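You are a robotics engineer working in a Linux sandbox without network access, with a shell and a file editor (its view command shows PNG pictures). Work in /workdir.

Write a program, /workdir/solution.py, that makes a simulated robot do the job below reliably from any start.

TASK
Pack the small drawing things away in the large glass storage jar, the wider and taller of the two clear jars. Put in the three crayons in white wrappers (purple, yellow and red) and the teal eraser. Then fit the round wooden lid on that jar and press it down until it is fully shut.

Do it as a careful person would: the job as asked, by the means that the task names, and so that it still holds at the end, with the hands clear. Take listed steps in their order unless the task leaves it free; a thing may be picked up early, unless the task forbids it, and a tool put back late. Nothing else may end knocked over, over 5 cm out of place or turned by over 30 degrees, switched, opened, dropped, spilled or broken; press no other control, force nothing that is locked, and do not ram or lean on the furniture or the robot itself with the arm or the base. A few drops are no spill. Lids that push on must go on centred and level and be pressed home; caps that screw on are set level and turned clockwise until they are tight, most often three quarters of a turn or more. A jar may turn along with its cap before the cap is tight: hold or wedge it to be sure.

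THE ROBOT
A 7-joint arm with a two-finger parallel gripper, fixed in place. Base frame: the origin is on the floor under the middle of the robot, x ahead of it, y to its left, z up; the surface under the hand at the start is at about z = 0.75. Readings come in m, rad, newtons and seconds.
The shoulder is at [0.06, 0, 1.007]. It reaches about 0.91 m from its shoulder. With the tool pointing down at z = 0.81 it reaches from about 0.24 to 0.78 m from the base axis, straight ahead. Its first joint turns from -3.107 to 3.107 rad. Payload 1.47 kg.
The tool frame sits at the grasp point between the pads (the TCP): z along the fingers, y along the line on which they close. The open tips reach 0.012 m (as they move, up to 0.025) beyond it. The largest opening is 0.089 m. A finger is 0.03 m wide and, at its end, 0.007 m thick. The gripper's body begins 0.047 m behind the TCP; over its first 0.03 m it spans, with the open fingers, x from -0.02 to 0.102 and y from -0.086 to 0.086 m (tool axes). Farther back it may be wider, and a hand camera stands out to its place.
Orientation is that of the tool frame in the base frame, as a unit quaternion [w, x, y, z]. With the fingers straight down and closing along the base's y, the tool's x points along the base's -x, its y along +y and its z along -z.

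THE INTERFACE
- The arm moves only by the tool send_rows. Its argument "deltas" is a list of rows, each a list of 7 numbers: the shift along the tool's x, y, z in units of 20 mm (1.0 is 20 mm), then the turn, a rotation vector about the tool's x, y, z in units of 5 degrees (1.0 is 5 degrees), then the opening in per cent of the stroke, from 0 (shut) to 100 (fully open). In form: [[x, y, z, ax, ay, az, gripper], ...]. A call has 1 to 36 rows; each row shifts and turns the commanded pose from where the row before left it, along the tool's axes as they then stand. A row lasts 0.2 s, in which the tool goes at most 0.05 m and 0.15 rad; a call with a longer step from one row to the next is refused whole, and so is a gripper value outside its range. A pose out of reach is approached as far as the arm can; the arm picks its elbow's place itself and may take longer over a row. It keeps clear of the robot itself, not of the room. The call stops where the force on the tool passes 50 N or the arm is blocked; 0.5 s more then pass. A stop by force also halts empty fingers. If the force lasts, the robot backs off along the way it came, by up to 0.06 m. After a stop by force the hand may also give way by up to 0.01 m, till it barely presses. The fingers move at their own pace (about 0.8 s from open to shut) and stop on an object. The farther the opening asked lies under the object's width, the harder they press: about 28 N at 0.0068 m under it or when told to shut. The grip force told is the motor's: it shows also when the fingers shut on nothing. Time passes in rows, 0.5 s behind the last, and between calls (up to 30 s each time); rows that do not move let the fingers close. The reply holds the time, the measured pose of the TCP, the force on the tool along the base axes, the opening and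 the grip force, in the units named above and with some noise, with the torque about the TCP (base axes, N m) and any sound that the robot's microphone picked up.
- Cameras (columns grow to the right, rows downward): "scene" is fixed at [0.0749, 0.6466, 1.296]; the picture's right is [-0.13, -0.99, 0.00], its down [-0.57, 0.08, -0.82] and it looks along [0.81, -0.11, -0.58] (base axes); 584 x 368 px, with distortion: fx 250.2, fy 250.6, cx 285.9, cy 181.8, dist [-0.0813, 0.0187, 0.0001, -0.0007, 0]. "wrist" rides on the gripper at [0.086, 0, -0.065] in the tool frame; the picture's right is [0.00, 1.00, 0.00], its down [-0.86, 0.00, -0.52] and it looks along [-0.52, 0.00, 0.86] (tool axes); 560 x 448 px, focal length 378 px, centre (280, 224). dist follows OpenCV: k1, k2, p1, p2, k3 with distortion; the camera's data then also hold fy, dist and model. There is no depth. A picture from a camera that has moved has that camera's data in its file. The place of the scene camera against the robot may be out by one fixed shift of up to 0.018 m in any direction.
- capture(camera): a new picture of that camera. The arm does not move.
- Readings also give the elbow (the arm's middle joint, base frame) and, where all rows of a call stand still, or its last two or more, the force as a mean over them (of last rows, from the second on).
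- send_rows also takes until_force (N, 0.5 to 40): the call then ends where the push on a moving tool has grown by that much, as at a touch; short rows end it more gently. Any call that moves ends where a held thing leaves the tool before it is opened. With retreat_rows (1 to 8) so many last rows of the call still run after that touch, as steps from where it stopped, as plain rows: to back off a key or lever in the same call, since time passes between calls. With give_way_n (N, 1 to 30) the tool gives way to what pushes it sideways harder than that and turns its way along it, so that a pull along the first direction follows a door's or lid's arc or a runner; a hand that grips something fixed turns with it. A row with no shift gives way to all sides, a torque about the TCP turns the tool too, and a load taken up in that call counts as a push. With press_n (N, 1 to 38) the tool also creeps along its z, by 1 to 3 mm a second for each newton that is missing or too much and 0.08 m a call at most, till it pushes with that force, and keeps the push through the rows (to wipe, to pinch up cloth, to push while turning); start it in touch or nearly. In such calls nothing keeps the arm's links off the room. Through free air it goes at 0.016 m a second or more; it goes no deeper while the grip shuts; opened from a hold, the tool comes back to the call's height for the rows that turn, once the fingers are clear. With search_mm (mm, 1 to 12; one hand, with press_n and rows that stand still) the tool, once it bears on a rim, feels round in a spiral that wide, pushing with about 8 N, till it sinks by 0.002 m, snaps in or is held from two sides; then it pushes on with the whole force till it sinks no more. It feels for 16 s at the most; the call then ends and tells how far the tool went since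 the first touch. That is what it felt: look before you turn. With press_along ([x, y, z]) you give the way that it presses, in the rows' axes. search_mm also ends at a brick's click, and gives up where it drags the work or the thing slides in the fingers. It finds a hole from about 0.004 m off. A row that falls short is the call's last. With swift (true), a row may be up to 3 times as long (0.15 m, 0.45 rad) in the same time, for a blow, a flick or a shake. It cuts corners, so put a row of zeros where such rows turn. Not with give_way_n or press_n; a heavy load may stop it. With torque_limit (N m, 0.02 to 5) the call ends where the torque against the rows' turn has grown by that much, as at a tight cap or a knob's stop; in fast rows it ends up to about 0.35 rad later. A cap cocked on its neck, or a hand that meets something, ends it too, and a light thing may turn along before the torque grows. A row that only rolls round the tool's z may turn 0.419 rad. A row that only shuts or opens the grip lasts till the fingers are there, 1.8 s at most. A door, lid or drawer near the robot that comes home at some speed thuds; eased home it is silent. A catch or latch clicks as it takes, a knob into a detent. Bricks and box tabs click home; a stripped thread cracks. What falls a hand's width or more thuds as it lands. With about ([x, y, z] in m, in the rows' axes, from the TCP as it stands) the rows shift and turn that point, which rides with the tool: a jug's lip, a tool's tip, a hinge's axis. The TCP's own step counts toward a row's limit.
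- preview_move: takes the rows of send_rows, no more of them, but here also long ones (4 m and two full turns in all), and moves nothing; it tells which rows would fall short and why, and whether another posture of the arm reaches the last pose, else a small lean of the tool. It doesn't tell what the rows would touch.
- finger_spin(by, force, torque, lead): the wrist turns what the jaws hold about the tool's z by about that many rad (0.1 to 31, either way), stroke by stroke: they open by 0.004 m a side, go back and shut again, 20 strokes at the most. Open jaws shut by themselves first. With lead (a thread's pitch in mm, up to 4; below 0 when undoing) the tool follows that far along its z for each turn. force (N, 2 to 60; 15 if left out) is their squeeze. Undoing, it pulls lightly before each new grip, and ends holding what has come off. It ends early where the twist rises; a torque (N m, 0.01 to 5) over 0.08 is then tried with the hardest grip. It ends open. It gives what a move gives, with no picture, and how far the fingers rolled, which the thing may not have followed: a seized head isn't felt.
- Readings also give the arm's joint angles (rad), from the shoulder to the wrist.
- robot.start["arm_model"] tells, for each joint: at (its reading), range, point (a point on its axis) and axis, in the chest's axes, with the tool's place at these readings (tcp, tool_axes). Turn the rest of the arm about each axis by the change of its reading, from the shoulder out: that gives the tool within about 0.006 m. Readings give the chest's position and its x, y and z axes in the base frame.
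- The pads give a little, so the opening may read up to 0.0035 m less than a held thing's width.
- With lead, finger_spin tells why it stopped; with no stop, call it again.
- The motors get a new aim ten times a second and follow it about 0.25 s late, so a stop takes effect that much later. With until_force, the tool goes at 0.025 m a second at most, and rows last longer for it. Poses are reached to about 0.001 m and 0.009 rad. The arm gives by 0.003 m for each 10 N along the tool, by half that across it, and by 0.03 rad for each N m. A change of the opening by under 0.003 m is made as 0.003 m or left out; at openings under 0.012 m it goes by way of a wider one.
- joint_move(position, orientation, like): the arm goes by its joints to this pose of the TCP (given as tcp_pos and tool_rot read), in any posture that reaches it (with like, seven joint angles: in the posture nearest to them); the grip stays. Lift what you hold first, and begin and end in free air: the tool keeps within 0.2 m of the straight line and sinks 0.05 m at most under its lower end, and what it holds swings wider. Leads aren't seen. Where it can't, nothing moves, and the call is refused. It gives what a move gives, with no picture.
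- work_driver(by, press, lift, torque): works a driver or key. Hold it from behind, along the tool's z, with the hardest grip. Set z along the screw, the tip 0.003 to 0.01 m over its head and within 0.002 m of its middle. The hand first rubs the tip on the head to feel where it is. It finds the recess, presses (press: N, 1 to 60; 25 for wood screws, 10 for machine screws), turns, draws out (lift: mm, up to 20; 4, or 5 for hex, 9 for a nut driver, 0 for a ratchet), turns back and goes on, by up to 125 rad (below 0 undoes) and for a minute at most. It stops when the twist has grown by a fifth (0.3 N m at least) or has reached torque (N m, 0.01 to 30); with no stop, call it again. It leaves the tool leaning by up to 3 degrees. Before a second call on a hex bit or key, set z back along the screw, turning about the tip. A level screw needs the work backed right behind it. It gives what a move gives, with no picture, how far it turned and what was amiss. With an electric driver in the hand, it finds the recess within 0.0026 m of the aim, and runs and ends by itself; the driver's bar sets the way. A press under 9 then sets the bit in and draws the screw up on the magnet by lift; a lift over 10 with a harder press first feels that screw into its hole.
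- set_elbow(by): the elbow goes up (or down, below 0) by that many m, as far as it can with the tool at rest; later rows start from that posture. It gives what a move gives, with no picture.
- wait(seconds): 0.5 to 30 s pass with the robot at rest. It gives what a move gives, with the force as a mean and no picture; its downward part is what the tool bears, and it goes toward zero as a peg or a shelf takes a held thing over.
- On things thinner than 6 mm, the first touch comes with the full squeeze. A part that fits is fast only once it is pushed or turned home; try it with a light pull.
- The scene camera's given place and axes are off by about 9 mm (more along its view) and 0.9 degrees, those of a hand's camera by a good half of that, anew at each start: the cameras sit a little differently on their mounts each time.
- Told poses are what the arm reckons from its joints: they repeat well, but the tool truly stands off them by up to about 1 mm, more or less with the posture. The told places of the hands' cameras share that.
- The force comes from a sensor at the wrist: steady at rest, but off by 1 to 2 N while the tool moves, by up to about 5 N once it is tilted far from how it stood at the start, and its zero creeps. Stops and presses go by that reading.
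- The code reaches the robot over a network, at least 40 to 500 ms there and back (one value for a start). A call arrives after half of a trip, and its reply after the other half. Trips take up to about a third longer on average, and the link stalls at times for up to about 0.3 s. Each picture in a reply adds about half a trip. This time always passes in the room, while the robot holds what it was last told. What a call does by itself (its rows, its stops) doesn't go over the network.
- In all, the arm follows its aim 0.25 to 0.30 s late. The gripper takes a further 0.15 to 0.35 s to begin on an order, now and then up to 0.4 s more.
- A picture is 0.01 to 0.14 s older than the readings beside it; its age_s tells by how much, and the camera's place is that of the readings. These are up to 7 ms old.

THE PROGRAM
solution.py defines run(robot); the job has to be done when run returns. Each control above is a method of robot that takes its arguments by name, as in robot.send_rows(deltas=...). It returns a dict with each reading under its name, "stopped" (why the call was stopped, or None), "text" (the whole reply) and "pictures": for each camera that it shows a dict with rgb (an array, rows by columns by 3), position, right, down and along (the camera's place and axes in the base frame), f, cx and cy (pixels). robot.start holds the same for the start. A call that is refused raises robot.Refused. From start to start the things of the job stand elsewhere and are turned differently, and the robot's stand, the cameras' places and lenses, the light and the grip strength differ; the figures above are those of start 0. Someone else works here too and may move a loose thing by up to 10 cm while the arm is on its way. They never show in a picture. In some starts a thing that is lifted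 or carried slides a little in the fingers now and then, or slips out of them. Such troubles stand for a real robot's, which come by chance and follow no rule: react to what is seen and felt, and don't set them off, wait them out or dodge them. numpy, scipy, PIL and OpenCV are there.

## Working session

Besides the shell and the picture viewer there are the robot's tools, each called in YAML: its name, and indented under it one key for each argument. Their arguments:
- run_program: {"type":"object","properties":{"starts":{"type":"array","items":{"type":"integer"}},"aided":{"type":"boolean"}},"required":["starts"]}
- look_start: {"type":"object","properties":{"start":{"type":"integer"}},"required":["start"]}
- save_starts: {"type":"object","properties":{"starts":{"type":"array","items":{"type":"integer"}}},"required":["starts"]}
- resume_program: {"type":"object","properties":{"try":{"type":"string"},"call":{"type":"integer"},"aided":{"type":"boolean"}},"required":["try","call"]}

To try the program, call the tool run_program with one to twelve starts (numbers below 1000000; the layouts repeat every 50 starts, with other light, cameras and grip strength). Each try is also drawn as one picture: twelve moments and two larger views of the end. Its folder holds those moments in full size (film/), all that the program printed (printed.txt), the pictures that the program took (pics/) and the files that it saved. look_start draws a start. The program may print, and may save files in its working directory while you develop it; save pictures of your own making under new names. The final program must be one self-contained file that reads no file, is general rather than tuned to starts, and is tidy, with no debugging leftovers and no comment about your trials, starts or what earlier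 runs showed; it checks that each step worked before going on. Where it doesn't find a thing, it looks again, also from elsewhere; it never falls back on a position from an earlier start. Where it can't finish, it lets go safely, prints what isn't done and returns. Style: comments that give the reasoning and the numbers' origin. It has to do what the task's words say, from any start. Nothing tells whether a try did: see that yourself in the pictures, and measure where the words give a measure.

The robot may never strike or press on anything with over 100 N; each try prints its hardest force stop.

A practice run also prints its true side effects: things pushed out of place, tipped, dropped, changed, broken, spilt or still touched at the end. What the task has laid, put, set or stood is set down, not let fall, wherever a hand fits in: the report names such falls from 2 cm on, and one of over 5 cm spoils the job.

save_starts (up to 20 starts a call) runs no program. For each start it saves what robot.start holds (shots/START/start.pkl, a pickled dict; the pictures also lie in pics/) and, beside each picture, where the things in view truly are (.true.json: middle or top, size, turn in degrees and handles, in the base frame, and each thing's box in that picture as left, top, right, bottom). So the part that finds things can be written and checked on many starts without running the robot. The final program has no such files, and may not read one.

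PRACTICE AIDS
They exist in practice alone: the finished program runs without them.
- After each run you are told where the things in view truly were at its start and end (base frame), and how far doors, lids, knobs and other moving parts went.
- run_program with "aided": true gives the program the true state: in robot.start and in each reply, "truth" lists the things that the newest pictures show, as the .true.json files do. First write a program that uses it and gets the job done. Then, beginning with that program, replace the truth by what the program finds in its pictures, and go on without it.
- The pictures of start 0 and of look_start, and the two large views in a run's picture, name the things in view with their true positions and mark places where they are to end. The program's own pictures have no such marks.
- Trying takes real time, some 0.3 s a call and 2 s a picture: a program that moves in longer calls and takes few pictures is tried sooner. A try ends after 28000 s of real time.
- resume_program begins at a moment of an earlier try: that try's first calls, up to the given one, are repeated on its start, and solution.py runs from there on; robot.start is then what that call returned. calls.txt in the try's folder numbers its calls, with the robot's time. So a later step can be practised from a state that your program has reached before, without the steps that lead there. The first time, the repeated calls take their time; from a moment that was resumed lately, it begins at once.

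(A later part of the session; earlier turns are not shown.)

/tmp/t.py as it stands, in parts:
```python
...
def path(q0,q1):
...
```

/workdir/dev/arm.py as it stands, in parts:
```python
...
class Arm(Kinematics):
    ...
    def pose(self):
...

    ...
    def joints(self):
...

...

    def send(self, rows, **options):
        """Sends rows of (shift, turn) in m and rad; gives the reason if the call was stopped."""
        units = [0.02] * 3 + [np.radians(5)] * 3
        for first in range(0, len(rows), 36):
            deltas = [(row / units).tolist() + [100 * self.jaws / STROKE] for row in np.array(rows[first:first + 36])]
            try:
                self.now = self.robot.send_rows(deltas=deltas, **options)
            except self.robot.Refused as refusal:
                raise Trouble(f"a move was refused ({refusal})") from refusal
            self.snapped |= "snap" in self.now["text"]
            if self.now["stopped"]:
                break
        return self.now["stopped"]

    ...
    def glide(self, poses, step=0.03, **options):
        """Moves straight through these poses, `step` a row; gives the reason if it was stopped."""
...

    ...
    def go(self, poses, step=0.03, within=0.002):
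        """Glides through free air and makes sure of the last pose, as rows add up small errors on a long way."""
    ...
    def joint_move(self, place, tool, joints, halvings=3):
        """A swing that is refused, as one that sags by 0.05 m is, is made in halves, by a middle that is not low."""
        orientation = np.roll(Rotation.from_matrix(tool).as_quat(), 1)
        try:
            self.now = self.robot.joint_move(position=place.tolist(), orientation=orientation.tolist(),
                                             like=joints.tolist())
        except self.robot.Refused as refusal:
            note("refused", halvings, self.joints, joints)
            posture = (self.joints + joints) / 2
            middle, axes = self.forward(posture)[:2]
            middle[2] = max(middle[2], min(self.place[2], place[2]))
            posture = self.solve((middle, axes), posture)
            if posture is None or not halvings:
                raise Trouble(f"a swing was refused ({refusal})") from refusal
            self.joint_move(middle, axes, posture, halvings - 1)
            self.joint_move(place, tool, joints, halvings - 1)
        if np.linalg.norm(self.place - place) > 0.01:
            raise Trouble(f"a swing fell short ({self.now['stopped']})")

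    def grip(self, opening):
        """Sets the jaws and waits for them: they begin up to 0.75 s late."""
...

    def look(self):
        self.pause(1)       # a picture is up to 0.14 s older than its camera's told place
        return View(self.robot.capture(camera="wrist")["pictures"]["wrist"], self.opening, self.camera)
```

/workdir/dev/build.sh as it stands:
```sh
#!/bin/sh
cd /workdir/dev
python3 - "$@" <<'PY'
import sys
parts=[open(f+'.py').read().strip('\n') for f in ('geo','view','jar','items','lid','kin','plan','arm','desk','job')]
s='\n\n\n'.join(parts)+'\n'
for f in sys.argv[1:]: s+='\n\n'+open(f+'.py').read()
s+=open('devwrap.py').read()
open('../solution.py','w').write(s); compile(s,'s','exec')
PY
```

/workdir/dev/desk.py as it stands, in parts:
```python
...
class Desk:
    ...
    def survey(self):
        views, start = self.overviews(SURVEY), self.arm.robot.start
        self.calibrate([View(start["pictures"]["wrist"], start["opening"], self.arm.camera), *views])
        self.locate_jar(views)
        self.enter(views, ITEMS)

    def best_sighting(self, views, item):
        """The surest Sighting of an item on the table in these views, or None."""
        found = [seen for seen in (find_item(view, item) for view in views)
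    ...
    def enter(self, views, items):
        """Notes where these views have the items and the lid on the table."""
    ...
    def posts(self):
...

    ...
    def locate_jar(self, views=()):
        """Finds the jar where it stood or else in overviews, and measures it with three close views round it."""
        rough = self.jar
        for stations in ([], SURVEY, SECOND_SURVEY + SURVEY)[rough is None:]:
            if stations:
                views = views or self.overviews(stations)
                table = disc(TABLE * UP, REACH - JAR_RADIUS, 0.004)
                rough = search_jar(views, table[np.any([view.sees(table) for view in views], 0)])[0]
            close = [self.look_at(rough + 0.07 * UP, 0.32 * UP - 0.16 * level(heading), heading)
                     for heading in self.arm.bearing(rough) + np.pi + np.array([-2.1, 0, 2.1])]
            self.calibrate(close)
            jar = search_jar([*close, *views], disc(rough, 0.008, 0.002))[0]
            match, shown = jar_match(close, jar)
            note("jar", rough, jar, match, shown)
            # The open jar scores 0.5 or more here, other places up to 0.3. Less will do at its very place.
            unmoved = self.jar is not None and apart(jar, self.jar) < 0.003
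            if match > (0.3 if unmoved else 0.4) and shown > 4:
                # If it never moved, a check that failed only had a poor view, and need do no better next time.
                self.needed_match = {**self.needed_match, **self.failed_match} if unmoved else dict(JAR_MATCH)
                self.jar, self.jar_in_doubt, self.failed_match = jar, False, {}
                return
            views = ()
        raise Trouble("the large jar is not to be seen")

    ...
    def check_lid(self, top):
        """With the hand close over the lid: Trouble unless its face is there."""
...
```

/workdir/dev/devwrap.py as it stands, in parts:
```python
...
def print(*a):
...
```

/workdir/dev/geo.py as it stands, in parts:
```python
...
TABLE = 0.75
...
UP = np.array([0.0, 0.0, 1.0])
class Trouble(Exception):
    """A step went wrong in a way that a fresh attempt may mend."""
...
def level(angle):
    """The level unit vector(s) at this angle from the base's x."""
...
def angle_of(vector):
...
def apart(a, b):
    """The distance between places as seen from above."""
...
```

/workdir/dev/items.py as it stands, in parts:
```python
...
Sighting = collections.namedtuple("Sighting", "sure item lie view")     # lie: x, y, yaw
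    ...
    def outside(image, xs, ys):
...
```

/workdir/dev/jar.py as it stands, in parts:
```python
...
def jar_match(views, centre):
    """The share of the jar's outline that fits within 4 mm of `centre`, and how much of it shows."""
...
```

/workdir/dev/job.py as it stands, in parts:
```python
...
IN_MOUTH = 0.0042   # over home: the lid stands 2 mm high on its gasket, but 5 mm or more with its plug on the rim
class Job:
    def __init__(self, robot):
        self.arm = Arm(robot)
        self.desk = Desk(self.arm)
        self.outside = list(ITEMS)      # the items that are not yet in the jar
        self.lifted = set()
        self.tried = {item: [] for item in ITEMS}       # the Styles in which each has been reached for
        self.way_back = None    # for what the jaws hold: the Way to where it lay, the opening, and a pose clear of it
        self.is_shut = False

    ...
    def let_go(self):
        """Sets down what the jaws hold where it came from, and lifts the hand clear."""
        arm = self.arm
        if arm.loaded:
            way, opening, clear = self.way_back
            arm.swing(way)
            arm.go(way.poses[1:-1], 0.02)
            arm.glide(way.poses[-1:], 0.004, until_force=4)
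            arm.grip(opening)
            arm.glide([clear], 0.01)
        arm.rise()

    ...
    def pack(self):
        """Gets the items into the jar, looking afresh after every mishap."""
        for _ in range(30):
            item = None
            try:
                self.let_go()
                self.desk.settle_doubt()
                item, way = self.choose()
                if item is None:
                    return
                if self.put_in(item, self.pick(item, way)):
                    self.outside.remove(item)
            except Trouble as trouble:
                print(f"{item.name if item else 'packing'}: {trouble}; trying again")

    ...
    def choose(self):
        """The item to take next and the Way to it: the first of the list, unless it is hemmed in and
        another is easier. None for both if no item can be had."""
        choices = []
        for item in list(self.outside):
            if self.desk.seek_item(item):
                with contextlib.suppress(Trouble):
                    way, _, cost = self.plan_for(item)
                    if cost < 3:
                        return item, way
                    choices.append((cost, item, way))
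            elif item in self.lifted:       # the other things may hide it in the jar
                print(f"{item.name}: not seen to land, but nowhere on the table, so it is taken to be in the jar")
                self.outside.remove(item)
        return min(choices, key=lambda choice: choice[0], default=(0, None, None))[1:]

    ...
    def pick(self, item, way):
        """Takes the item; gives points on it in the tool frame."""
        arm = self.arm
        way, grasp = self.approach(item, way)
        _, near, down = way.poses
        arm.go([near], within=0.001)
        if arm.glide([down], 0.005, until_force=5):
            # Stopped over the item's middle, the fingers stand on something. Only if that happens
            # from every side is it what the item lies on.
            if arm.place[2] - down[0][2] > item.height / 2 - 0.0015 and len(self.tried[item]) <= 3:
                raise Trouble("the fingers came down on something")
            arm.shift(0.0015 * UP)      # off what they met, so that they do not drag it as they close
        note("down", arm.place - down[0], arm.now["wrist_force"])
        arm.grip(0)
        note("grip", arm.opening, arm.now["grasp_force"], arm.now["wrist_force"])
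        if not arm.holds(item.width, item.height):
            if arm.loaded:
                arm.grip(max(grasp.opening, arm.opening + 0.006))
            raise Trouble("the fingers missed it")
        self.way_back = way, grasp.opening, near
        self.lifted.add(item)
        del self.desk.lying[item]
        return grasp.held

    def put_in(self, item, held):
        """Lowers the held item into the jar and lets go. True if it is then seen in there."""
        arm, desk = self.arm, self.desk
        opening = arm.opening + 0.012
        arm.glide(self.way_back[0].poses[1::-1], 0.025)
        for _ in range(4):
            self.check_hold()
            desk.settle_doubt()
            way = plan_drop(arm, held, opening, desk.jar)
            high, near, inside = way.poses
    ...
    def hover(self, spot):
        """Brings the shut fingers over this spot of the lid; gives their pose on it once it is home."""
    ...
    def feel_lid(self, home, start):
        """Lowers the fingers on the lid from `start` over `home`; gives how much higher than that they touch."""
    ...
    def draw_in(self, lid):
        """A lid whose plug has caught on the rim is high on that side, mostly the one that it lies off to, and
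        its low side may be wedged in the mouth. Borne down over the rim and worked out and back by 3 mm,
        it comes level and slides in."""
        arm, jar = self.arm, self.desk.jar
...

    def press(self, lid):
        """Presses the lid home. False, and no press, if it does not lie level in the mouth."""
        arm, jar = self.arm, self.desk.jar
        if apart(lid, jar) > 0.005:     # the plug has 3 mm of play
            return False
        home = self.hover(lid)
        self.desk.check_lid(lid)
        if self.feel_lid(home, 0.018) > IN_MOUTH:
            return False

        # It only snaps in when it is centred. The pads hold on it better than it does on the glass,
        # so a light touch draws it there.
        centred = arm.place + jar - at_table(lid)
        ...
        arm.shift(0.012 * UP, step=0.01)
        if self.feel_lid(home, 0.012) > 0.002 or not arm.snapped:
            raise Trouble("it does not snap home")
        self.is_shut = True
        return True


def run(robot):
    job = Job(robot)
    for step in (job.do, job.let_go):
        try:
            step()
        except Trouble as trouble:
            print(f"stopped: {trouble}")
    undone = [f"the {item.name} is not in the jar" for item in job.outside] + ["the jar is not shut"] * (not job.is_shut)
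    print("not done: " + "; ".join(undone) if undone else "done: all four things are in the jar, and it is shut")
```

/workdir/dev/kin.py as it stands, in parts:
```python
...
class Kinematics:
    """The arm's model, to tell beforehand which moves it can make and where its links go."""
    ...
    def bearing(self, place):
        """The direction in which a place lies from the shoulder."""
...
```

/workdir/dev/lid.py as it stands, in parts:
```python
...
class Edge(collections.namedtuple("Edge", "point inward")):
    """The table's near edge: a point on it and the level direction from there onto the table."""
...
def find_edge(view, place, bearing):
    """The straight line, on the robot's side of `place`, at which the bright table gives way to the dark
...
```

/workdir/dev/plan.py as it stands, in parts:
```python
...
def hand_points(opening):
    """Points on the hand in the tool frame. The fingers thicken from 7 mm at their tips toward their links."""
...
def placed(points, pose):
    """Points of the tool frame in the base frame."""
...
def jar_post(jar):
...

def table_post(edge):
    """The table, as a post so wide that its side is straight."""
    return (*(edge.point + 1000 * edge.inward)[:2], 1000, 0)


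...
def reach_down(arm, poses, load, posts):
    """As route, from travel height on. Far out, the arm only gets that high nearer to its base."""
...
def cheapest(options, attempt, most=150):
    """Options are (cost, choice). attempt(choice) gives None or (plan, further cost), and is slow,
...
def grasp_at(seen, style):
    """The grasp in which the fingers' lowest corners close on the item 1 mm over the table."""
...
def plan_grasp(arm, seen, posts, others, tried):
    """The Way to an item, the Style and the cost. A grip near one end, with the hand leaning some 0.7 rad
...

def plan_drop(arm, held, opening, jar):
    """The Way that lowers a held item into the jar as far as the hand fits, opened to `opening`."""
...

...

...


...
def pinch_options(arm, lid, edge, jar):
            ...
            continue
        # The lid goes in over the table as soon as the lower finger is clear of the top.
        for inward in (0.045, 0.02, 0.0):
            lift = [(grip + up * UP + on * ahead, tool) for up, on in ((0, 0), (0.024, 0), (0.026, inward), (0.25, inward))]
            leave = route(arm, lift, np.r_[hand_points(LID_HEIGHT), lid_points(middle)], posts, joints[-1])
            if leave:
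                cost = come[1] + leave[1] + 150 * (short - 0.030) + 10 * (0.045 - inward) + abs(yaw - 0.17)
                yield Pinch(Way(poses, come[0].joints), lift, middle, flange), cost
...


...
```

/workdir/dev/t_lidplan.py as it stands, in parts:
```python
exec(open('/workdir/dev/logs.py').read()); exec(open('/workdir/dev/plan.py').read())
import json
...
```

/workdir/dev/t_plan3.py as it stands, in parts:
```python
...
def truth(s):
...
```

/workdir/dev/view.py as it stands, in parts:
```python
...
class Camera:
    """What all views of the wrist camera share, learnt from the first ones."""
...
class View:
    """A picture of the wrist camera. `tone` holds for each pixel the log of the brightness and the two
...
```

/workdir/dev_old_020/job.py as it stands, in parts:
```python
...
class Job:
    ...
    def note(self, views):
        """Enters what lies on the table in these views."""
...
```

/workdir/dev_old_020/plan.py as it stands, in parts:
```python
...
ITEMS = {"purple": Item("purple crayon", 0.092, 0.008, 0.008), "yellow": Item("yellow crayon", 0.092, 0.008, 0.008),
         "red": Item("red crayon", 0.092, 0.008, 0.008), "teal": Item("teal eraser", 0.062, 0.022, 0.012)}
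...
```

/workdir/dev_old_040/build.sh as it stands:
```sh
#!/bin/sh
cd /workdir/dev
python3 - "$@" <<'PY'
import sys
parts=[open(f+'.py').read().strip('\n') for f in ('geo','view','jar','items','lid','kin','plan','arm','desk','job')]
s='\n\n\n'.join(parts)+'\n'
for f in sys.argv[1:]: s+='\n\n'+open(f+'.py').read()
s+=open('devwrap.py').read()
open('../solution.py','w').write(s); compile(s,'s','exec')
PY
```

```bash
cd /workdir; python3 - <<'PY'
def sub(path, pairs):
    s=open(path).read()
    for a,b in pairs:
        assert s.count(a)==1,(path,a,s.count(a))
        s=s.replace(a,b)
    open(path,'w').write(s)

sub('dev/plan.py',[
('''def table_post(edge):
    """The table, as a post so wide that its side is straight."""
    return (*(edge.point + 1000 * edge.inward)[:2], 1000, 0)
''','''def table_post(edge, inset=0.0, height=0.0):
    """The table, or what stands on it beyond `inset` from its edge, as a post so wide that its side is straight."""
    return (*(edge.point + (1000 + inset) * edge.inward)[:2], 1000, height)
'''),
('''def plan_drop(arm, held, opening, jar):''','''def plan_lift(arm, held, width, posts, edge):
    """The poses that lift a held item, or None if it is best lifted on the spot. A crayon that falls from high up
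    rolls, so one near the edge is first carried low over the table to 0.13 m from it, as far as there is room."""
    place, tool = arm.pose
    inset, low = edge.inset(placed(held, arm.pose)).min(), (place + 0.04 * UP, tool)
    load, crowded_back = np.r_[hand_points(width), held], table_post(edge, 0.3, 0.21)

    def attempt(shift):
        if not shift.any():
            return None, 0
        found = reach_down(arm, [(low[0] + shift, tool), low], load, [*posts, crowded_back])
        return found and (found[0].poses[::-1], 0.3 * found[1])

    shifts = [far * level(angle_of(edge.inward) + aside)
              for far in (0, 0.03, 0.06, 0.09, 0.12) for aside in (0, -0.5, 0.5, -1.0, 1.0)]
    return cheapest([(40 * max(0, 0.13 - inset - shift @ edge.inward) + 10 * np.linalg.norm(shift), shift)
                     for shift in shifts], attempt)[0]


def plan_drop(arm, held, opening, jar):'''),
('''        # The lid goes in over the table as soon as the lower finger is clear of the top.
        for inward in (0.045, 0.02, 0.0):
            lift = [(grip + up * UP + on * ahead, tool) for up, on in ((0, 0), (0.024, 0), (0.026, inward), (0.25, inward))]
''','''        # The lid goes in over the table as soon as the lower finger is clear of the top, and more once the hand is.
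        for inward in (0.11, 0.08, 0.045, 0.02, 0.0):
            first = min(inward, 0.045)
            lift = [(grip + up * UP + on * ahead, tool)
                    for up, on in ((0, 0), (0.024, 0), (0.026, first), (0.07, first), (0.07, inward), (0.25, inward))]
'''),
("10 * (0.045 - inward)","5 * (0.11 - inward)"),
])

sub('dev/desk.py',[
('''        self.locate_jar(views)
        self.enter(views, ITEMS)
''','''        self.locate_jar(views)
        self.enter(views, ITEMS)
        for view in views:
            self.edge = self.edge or find_edge(view, view.place, self.arm.bearing(view.place))
'''),
('''            match, shown = jar_match(close, jar)
            note("jar", rough, jar, match, shown)
            # The open jar scores 0.5 or more here, other places up to 0.3. Less will do at its very place.
            unmoved = self.jar is not None and apart(jar, self.jar) < 0.003
            if match > (0.3 if unmoved else 0.4) and shown > 4:
''','''            match, shown = jar_match(close, jar)
            note("jar", rough, jar, match, shown, self.jar is not None and jar_match(close, self.jar))
            # With the lid on, a place some 5 mm off can fit as well as the right one.
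            if self.jar is not None and jar_match(close, self.jar)[0] > match - 0.05:
                jar = self.jar
            # The open jar scores 0.5 or more here, other places up to 0.3. Less will do at its very place.
            unmoved = self.jar is not None and apart(jar, self.jar) < 0.003
            if match > (0.3 if unmoved else 0.4) and shown > 4:
'''),
])

sub('dev/arm.py',[
('''    def send(self, rows, **options):''','''    def hear(self, reply):
        self.snapped |= "snap" in reply["text"]
        return reply

    def send(self, rows, **options):'''),
("self.now = self.robot.send_rows(deltas=deltas, **options)","self.now = self.hear(self.robot.send_rows(deltas=deltas, **options))"),
('''            self.snapped |= "snap" in self.now["text"]
''',''),
('''            self.now = self.robot.joint_move(position=place.tolist(), orientation=orientation.tolist(),
                                             like=joints.tolist())
''','''            self.now = self.hear(self.robot.joint_move(position=place.tolist(), orientation=orientation.tolist(),
                                                       like=joints.tolist()))
'''),
('View(self.robot.capture(camera="wrist")["pictures"]','View(self.hear(self.robot.capture(camera="wrist"))["pictures"]'),
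])

sub('dev/job.py',[
('''        self.lifted = set()
''','''        self.lifted = set()
        self.lost = []                  # those that left the fingers and have not been seen since
'''),
('''                print(f"{item.name}: not seen to land, but nowhere on the table, so it is taken to be in the jar")
                self.outside.remove(item)
''','''                self.outside.remove(item)
                self.lost.append(item)
'''),
('''                if self.put_in(item, self.pick(item, way)):
''','''                held = self.pick(item, way)
                self.lift(item, held)
                if self.put_in(item, held):
'''),
('''    def put_in(self, item, held):
        """Lowers the held item into the jar and lets go. True if it is then seen in there."""
        arm, desk = self.arm, self.desk
        opening = arm.opening + 0.012
        arm.glide(self.way_back[0].poses[1::-1], 0.025)
''','''    def lift(self, item, held):
        arm, desk = self.arm, self.desk
        inward = desk.edge and plan_lift(arm, held, item.width, desk.posts(), desk.edge)
        note("lift", desk.edge and desk.edge.inset(arm.place), inward and inward[1][0] - arm.place)
        arm.glide(inward or self.way_back[0].poses[1::-1], 0.025)

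    def put_in(self, item, held):
        """Lowers the held item into the jar and lets go. True if it is then seen in there."""
        arm, desk = self.arm, self.desk
        opening = item.width + 0.012
'''),
])
PY
sed -n '/def shut/,/def bring_lid/p' dev/job.py; grep -n "arm.opening + 0.012\|item.width + 0.012" dev/job.py; sed -n '/^def find_item/,/^class Surr/p' dev/items.py
```

```text
    def shut(self):
        """Works the lid from wherever it is found, one step for each look, until it is home."""
        desk, pushes = self.desk, []
        for _ in range(20):
            try:
                self.let_go()
                desk.settle_doubt()
                lid = desk.lid_on_jar() if desk.lid is None else None
                if lid is None:
                    self.bring_lid(pushes)
                elif not self.press(lid):
                    self.draw_in(lid)
            except Trouble as trouble:
                print(f"lid: {trouble}; trying again")
                desk.jar_in_doubt = True
            if self.is_shut:
                return

    def bring_lid(self, pushes):
130:        opening = item.width + 0.012
def find_item(view, item):
    """An item as it lies flat or, where that does not fit, on its narrow side, as an eraser may after a fall."""
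    seen = fit_item(view, item)
    if seen.sure < SURE and item.width != item.height:
        upright = fit_item(view, item._replace(width=item.height, height=item.width))
        if upright.sure > seen.sure and view.sees(body(upright.item, upright.lie)).all():
            return upright
    return seen


class Surroundings:
```

```bash
cd /workdir; python3 - <<'PY'
def sub(path, pairs):
    s=open(path).read()
    for a,b in pairs:
        assert s.count(a)==1,(path,a,s.count(a))
        s=s.replace(a,b)
    open(path,'w').write(s)
sub('dev/plan.py',[
("def plan_lift(arm, held, width, posts, edge):","def plan_lift(arm, held, posts, edge):"),
("np.r_[hand_points(width), held], table_post","np.r_[hand_points(arm.opening), held], table_post"),
])
sub('dev/job.py',[
('''                held = self.pick(item, way)
                self.lift(item, held)
                if self.put_in(item, held):
''','''                if self.put_in(item, self.pick(item, way)):
'''),
('''    def lift(self, item, held):
        arm, desk = self.arm, self.desk
        inward = desk.edge and plan_lift(arm, held, item.width, desk.posts(), desk.edge)
        note("lift", desk.edge and desk.edge.inset(arm.place), inward and inward[1][0] - arm.place)
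        arm.glide(inward or self.way_back[0].poses[1::-1], 0.025)

''',''),
("opening = item.width + 0.012","opening = arm.opening + 0.012"),
('''        """Takes the item; gives points on it in the tool frame."""
        arm = self.arm
''','''        """Takes and lifts the item; gives points on it in the tool frame."""
        arm, desk = self.arm, self.desk
'''),
("        _, near, down = way.poses\n","        high, near, down = way.poses\n"),
('''        del self.desk.lying[item]
        return grasp.held
''','''        del desk.lying[item]
        inward = desk.edge and plan_lift(arm, grasp.held, desk.posts(), desk.edge)
        note("lift", desk.edge and desk.edge.inset(arm.place), inward and inward[1][0] - arm.place)
        arm.glide(inward or [near, high], 0.025)
        return grasp.held
'''),
('''        desk, pushes = self.desk, []
''','''        desk, pushes, is_level = self.desk, [], False
'''),
('''                elif not self.press(lid):
                    self.draw_in(lid)
''','''                elif not self.press(lid, is_level):
                    is_level = not self.draw_in(lid)
'''),
('''        it comes level and slides in."""''','''        it comes level and slides in. False if no side is high."""'''),
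('''                return

    def press(self, lid):
        """Presses the lid home. False, and no press, if it does not lie level in the mouth."""
        arm, jar = self.arm, self.desk.jar
        if apart(lid, jar) > 0.005:     # the plug has 3 mm of play
            return False
        home = self.hover(lid)
        self.desk.check_lid(lid)
        if self.feel_lid(home, 0.018) > IN_MOUTH:
            return False
''','''                return True
        return False

    def press(self, lid, is_level):
        """Presses the lid; True if it is then home. Unless all its sides have been felt to be level,
        a lid that lies off the middle or high is not pressed."""
        arm, jar = self.arm, self.desk.jar
        if apart(lid, jar) > (0.008 if is_level else 0.005):        # the plug has 3 mm of play
            return False
        home = self.hover(lid)
        self.desk.check_lid(lid)
        if self.feel_lid(home, 0.018) > IN_MOUTH and not is_level:
            return False
'''),
('''        if self.feel_lid(home, 0.012) > 0.002 or not arm.snapped:
            raise Trouble("it does not snap home")
        self.is_shut = True
        return True
''','''        self.is_shut = arm.snapped and self.feel_lid(home, 0.012) < IN_MOUTH
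        return self.is_shut
'''),
])
s=open('dev/job.py').read()
print(s[s.index('def run(robot)'):])
PY
```

```text
def run(robot):
    job = Job(robot)
    for step in (job.do, job.let_go):
        try:
            step()
        except Trouble as trouble:
            print(f"stopped: {trouble}")
    undone = [f"the {item.name} is not in the jar" for item in job.outside] + ["the jar is not shut"] * (not job.is_shut)
    print("not done: " + "; ".join(undone) if undone else "done: all four things are in the jar, and it is shut")
```

```bash
cd /workdir; python3 - <<'PY'
def sub(path, pairs):
    s=open(path).read()
    for a,b in pairs:
        assert s.count(a)==1,(path,a,s.count(a))
        s=s.replace(a,b)
    open(path,'w').write(s)
sub('dev/job.py',[
('''        self.lifted = set()
        self.lost = []                  # those that left the fingers and have not been seen since
''','''        self.delivered = {}             # for each item that has been lifted: whether it was let go inside the jar
'''),
('''            elif item in self.lifted:       # the other things may hide it in the jar
                self.outside.remove(item)
                self.lost.append(item)
''','''            elif item in self.delivered:        # it is hidden in the jar, or else out of reach for good
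                self.outside.remove(item)
'''),
("        self.lifted.add(item)\n","        self.delivered[item] = False\n"),
('''                arm.grip(opening)
                gained =''','''                arm.grip(opening)
                self.delivered[item] = True
                gained ='''),
('''    undone = [f"the {item.name} is not in the jar" for item in job.outside] + ["the jar is not shut"] * (not job.is_shut)
    print("not done: " + "; ".join(undone) if undone else "done: all four things are in the jar, and it is shut")''',
'''    undone = [f"the {item.name} is not in the jar" for item in job.outside]
    undone += [f"the {item.name} slipped away and was not found again"
               for item in ITEMS if item not in job.outside and not job.delivered[item]]
    undone += [] if job.is_shut else ["the jar is not shut"]
    print("not done: " + "; ".join(undone) if undone else "done: all four things are in the jar, and it is shut")'''),
])
PY
dev/build.sh
cat > dev/t_lift.py <<'EOF'
import sys,json; sys.path.insert(0,'/workdir/dev')
exec(open('/workdir/dev/t_plan3.py').read().split('rng=')[0])
V=level(np.pi/4); U=level(3*np.pi/4)
for s in range(int(sys.argv[1]),int(sys.argv[2])):
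    st=pickle.load(open(f'/workdir/shots/{s}/start.pkl','rb')); K=Kinematics(st); T=truth(s)
    v=View(st['pictures']['wrist'],0.089,Camera()); e=find_edge(v,0.56*V+0.2*U+TABLE*UP,np.pi/4) or find_edge(v,0.56*V-0.15*U+TABLE*UP,np.pi/4); e=0.435+0.05*round((0.56-e.inset(0.56*V)-0.435)/0.05)
    edge=Edge(e*V+TABLE*UP,V)
    J=np.array([t for t in T if t['name']=='glass storage jar'][0]['centre']); J[2]=TABLE
    its=[t for t in T if t['name']=='crayon']+[t for t in T if t['name']=='eraser'][:1]
    out=[]
    for t,item in zip(its,ITEMS):
        seen=Sighting(1,item,np.r_[t['centre'][:2],np.radians(t['yaw'])],None)
        way,style,cost=plan_grasp(K,seen,[jar_post(J)],[],[])
        g=grasp_at(seen,style); K.pose=g.poses[-1]; K.opening=item.width
        t0=time.time(); p=plan_lift(K,g.held,[jar_post(J)],edge); dt=time.time()-t0
        i0=edge.inset(placed(g.held,K.pose)).min()
        out.append('%3.0f>%3.0f%s'%(1000*i0,1000*(i0+(0 if p is None else (p[1][0]-K.pose[0])@V)),'!' if dt>0.5 else ' '))
    print(s,'jar %3.0f'%(1000*edge.inset(J)),*out,flush=True)
EOF
nproc; (python3 dev/t_lift.py 0 10 > v/l0.txt & python3 dev/t_lift.py 10 20 > v/l1.txt & python3 dev/t_lift.py 20 30 > v/l2.txt & python3 dev/t_lift.py 30 40 > v/l3.txt & wait); cat v/l[0-3].txt
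```

```text
2
0 jar 239 164>164  138>138    1>121  147>147 
1 jar  43   5>125  179>179   53>143  156>156 
2 jar 143  53>132   10>130   86>146  122>152 
3 jar  63 149>149  117>147  139>139   -3>117 
4 jar 134   4>109  210>210   64> 91! 229>229 
5 jar  63  51>141  101>131   15>135  128>128 
6 jar 236  29>134   48>138  120>120   56>135 
7 jar  88  22>142  193>193   87>139   91>143 
8 jar 238  11>131   25>145  244>244   33>139 
9 jar  96  31> 91  230>230   24>144  187>187 
10 jar 245  29>135  203>203    9>129  131>131 
11 jar 164  11> 76   60>139  142>142  123>123 
12 jar 156 179>179    7>112  113>139  192>192 
13 jar 260  -5>115   77>130  148>148   40>145 
14 jar 233 231>231   85>137  -10>110   49>139 
15 jar 191  73>138  214>214  152>152 
16 jar 213 134>134   54>144  141>141   22>142 
17 jar 239  74>134  196>196   29>134  176>176 
18 jar  68 215>215  166>166   16>136  180>180 
19 jar  49 184>184   12>132   64>124  237>237 
20 jar 241  94>126  182>182   27>147   97>127 
21 jar 188  62>127  178>178  176>176   45>135 
22 jar 240 209>209  189>189   56>146   -5>115 
23 jar 260  56>146   56>146  108>138  185>185 
24 jar 244 104>134  188>188    0>120  139>139 
25 jar 244 145>145   31>136  149>149   79>139 
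26 jar 138 119>149   25>104   79>132  170>170 
27 jar 218  27>133   38>128  209>209 
28 jar 108   1>  1! 181>181  104>130  177>177 
29 jar 164   4> 82    4> 69   75>135   86>138 
30 jar 194  17>122   97>127   67>127  167>167 
31 jar 214 194>194  139>139   59>138   75>127 
32 jar  44 140>140  -12> 48!  52>142  166>166 
33 jar 250  29>134  204>204  137>137   34>124 
34 jar 161 131>131  172>172   56>135  154>154 
35 jar 247 118>148   35>125  150>150  221>221 
36 jar 219  31>110   36>126   95>125    6>126 
37 jar 220  11>131   60>113  172>172   97>127 
38 jar 189  16> 69   12>132  138>138  148>148 
39 jar 234  17>122  185>185 
```

```bash
cd /workdir; (timeout 550 python3 dev/t_lidplan.py $(seq 0 19) > v/l0.txt 2>&1 & timeout 550 python3 dev/t_lidplan.py $(seq 20 39) > v/l1.txt 2>&1 & wait); cat v/l0.txt v/l1.txt | cut -c1-200
```

```text
2 e0.435 u-0.22 jar(-0.09,0.14)  push(-30,-85,f1 r0.3) pinch yaw 20 side 1 cost 0.6 q4 2.59 | hinge 60 | hinge 60 costs 4.8 0.4 0.4 0.0 6.5s
5 e0.385 u-0.27 jar(-0.18,0.06)  push(-90,-85,f1 r0.3) pinch yaw 10 side 1 cost 0.1 q4 2.45 | hinge 60 | hinge 60 costs 5.1 0.2 0.2 0.0 2.6s
6 e0.435 u-0.22 jar(-0.15,0.24)  push(-103,38,f0 r0.0) push(-60,-123,f1 r0.0) pinch yaw 10 side 1 cost 0.0 q4 2.35 | hinge 60 | hinge 60 costs 4.9 1.7 0.4 0.2 0.1 7.9s
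11 e0.435 u-0.22 jar(-0.14,0.16)  push(-84,71,f1 r-0.3) push(-90,-156,f1 r0.0) pinch yaw 10 side 1 cost 0.0 q4 2.32 | hinge 60 | hinge 60 costs 7.7 2.0 0.3 0.2 0.0 10.0s
12 e0.435 u-0.22 jar(-0.13,0.16)  push(-55,95,f1 r-0.3) push(-60,-180,f1 r0.0) pinch yaw 10 side 1 cost 0.1 q4 2.52 | hinge 60 | hinge 60 costs 7.5 2.3 0.4 0.3 0.0 10.6s
14 e0.435 u-0.27 jar(-0.24,0.23)  push(-110,-0,f0 r0.0) push(0,-85,f1 r0.0) pinch yaw 10 side 1 cost 0.0 q4 2.36 | hinge 60 | hinge 60 costs 6.3 1.6 0.4 0.2 0.1 12.0s
15 e0.435 u-0.22 jar(-0.09,0.19)  push(-30,-85,f1 r0.3) pinch yaw 20 side 1 cost 0.6 q4 2.59 | hinge 60 | hinge 60 costs 5.0 0.5 0.5 0.0 9.4s
16 e0.435 u-0.22 jar(-0.15,0.21)  push(-103,38,f1 r-0.3) push(-30,-123,f1 r0.0) pinch yaw 10 side 1 cost 0.1 q4 2.46 | hinge 60 | hinge 60 costs 6.8 1.8 0.4 0.3 0.0 13.2s
17 e0.435 u-0.22 jar(-0.15,0.24)  push(-103,38,f0 r0.0) push(-60,-123,f1 r0.0) pinch yaw 10 side 1 cost 0.0 q4 2.35 | hinge 60 | hinge 60 costs 4.8 1.7 0.4 0.2 0.1 8.2s
21 e0.435 u-0.27 jar(-0.17,0.19)  push(30,-85,f1 r0.3) pinch yaw 20 side 1 cost 1.2 q4 2.62 | hinge 60 | hinge 60 costs 5.2 0.6 0.6 0.0 9.1s
22 e0.485 u-0.22 jar(-0.16,0.24)  push(-103,38,f0 r0.0) push(-30,-123,f1 r0.0) pinch yaw 10 side 1 cost 0.0 q4 2.41 | hinge 50 | hinge 60 costs 5.1 1.9 0.4 0.1 0.7 11.8s
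25 e0.385 u-0.27 jar(-0.24,0.24)  push(-120,-85,f1 r-0.3) pinch yaw 10 side 1 cost 0.0 q4 2.35 | hinge 60 | hinge 60 costs 4.6 0.4 0.3 0.0 4.8s
26 e0.435 u-0.22 jar(-0.12,0.14)  push(-55,95,f1 r-0.3) push(-90,-180,f1 r0.0) pinch yaw 10 side 1 cost 0.0 q4 2.42 | hinge 60 | hinge 60 costs 7.6 2.2 0.3 0.3 0.0 9.5s
28 e0.435 u-0.27 jar(-0.16,0.11)  push(-30,-85,f1 r0.3) pinch yaw 10 side 1 cost 0.5 q4 2.63 | hinge 60 | hinge 60 costs 4.9 0.3 0.4 0.0 5.7s
31 e0.385 u-0.22 jar(-0.14,0.21)  push(-103,38,f1 r0.0) push(-90,-123,f0 r0.0) pinch yaw 10 side 1 cost 0.0 q4 2.27 | hinge 60 | hinge 60 costs 6.1 1.5 0.4 0.3 0.0 9.7s
34 e0.385 u-0.27 jar(-0.15,0.16)  push(0,-85,f1 r0.3) pinch yaw 20 side 1 cost 1.6 q4 2.58 | hinge 60 | hinge 60 costs 5.8 0.5 0.5 0.0 14.8s
37 e0.435 u-0.22 jar(-0.12,0.22)  push(-84,71,f1 r0.0) push(-90,-156,f1 r0.0) pinch yaw 10 side 1 cost 0.0 q4 2.31 | hinge 60 | hinge 60 costs 5.1 1.9 0.4 0.2 0.0 10.6s
39 e0.385 u-0.27 jar(-0.22,0.23)  push(-110,-0,f0 r0.0) push(-120,-85,f1 r0.0) pinch yaw 10 side 1 cost 0.0 q4 1.93 | hinge 60 | hinge 60 costs 5.8 1.1 0.3 0.2 0.0 10.3s
```

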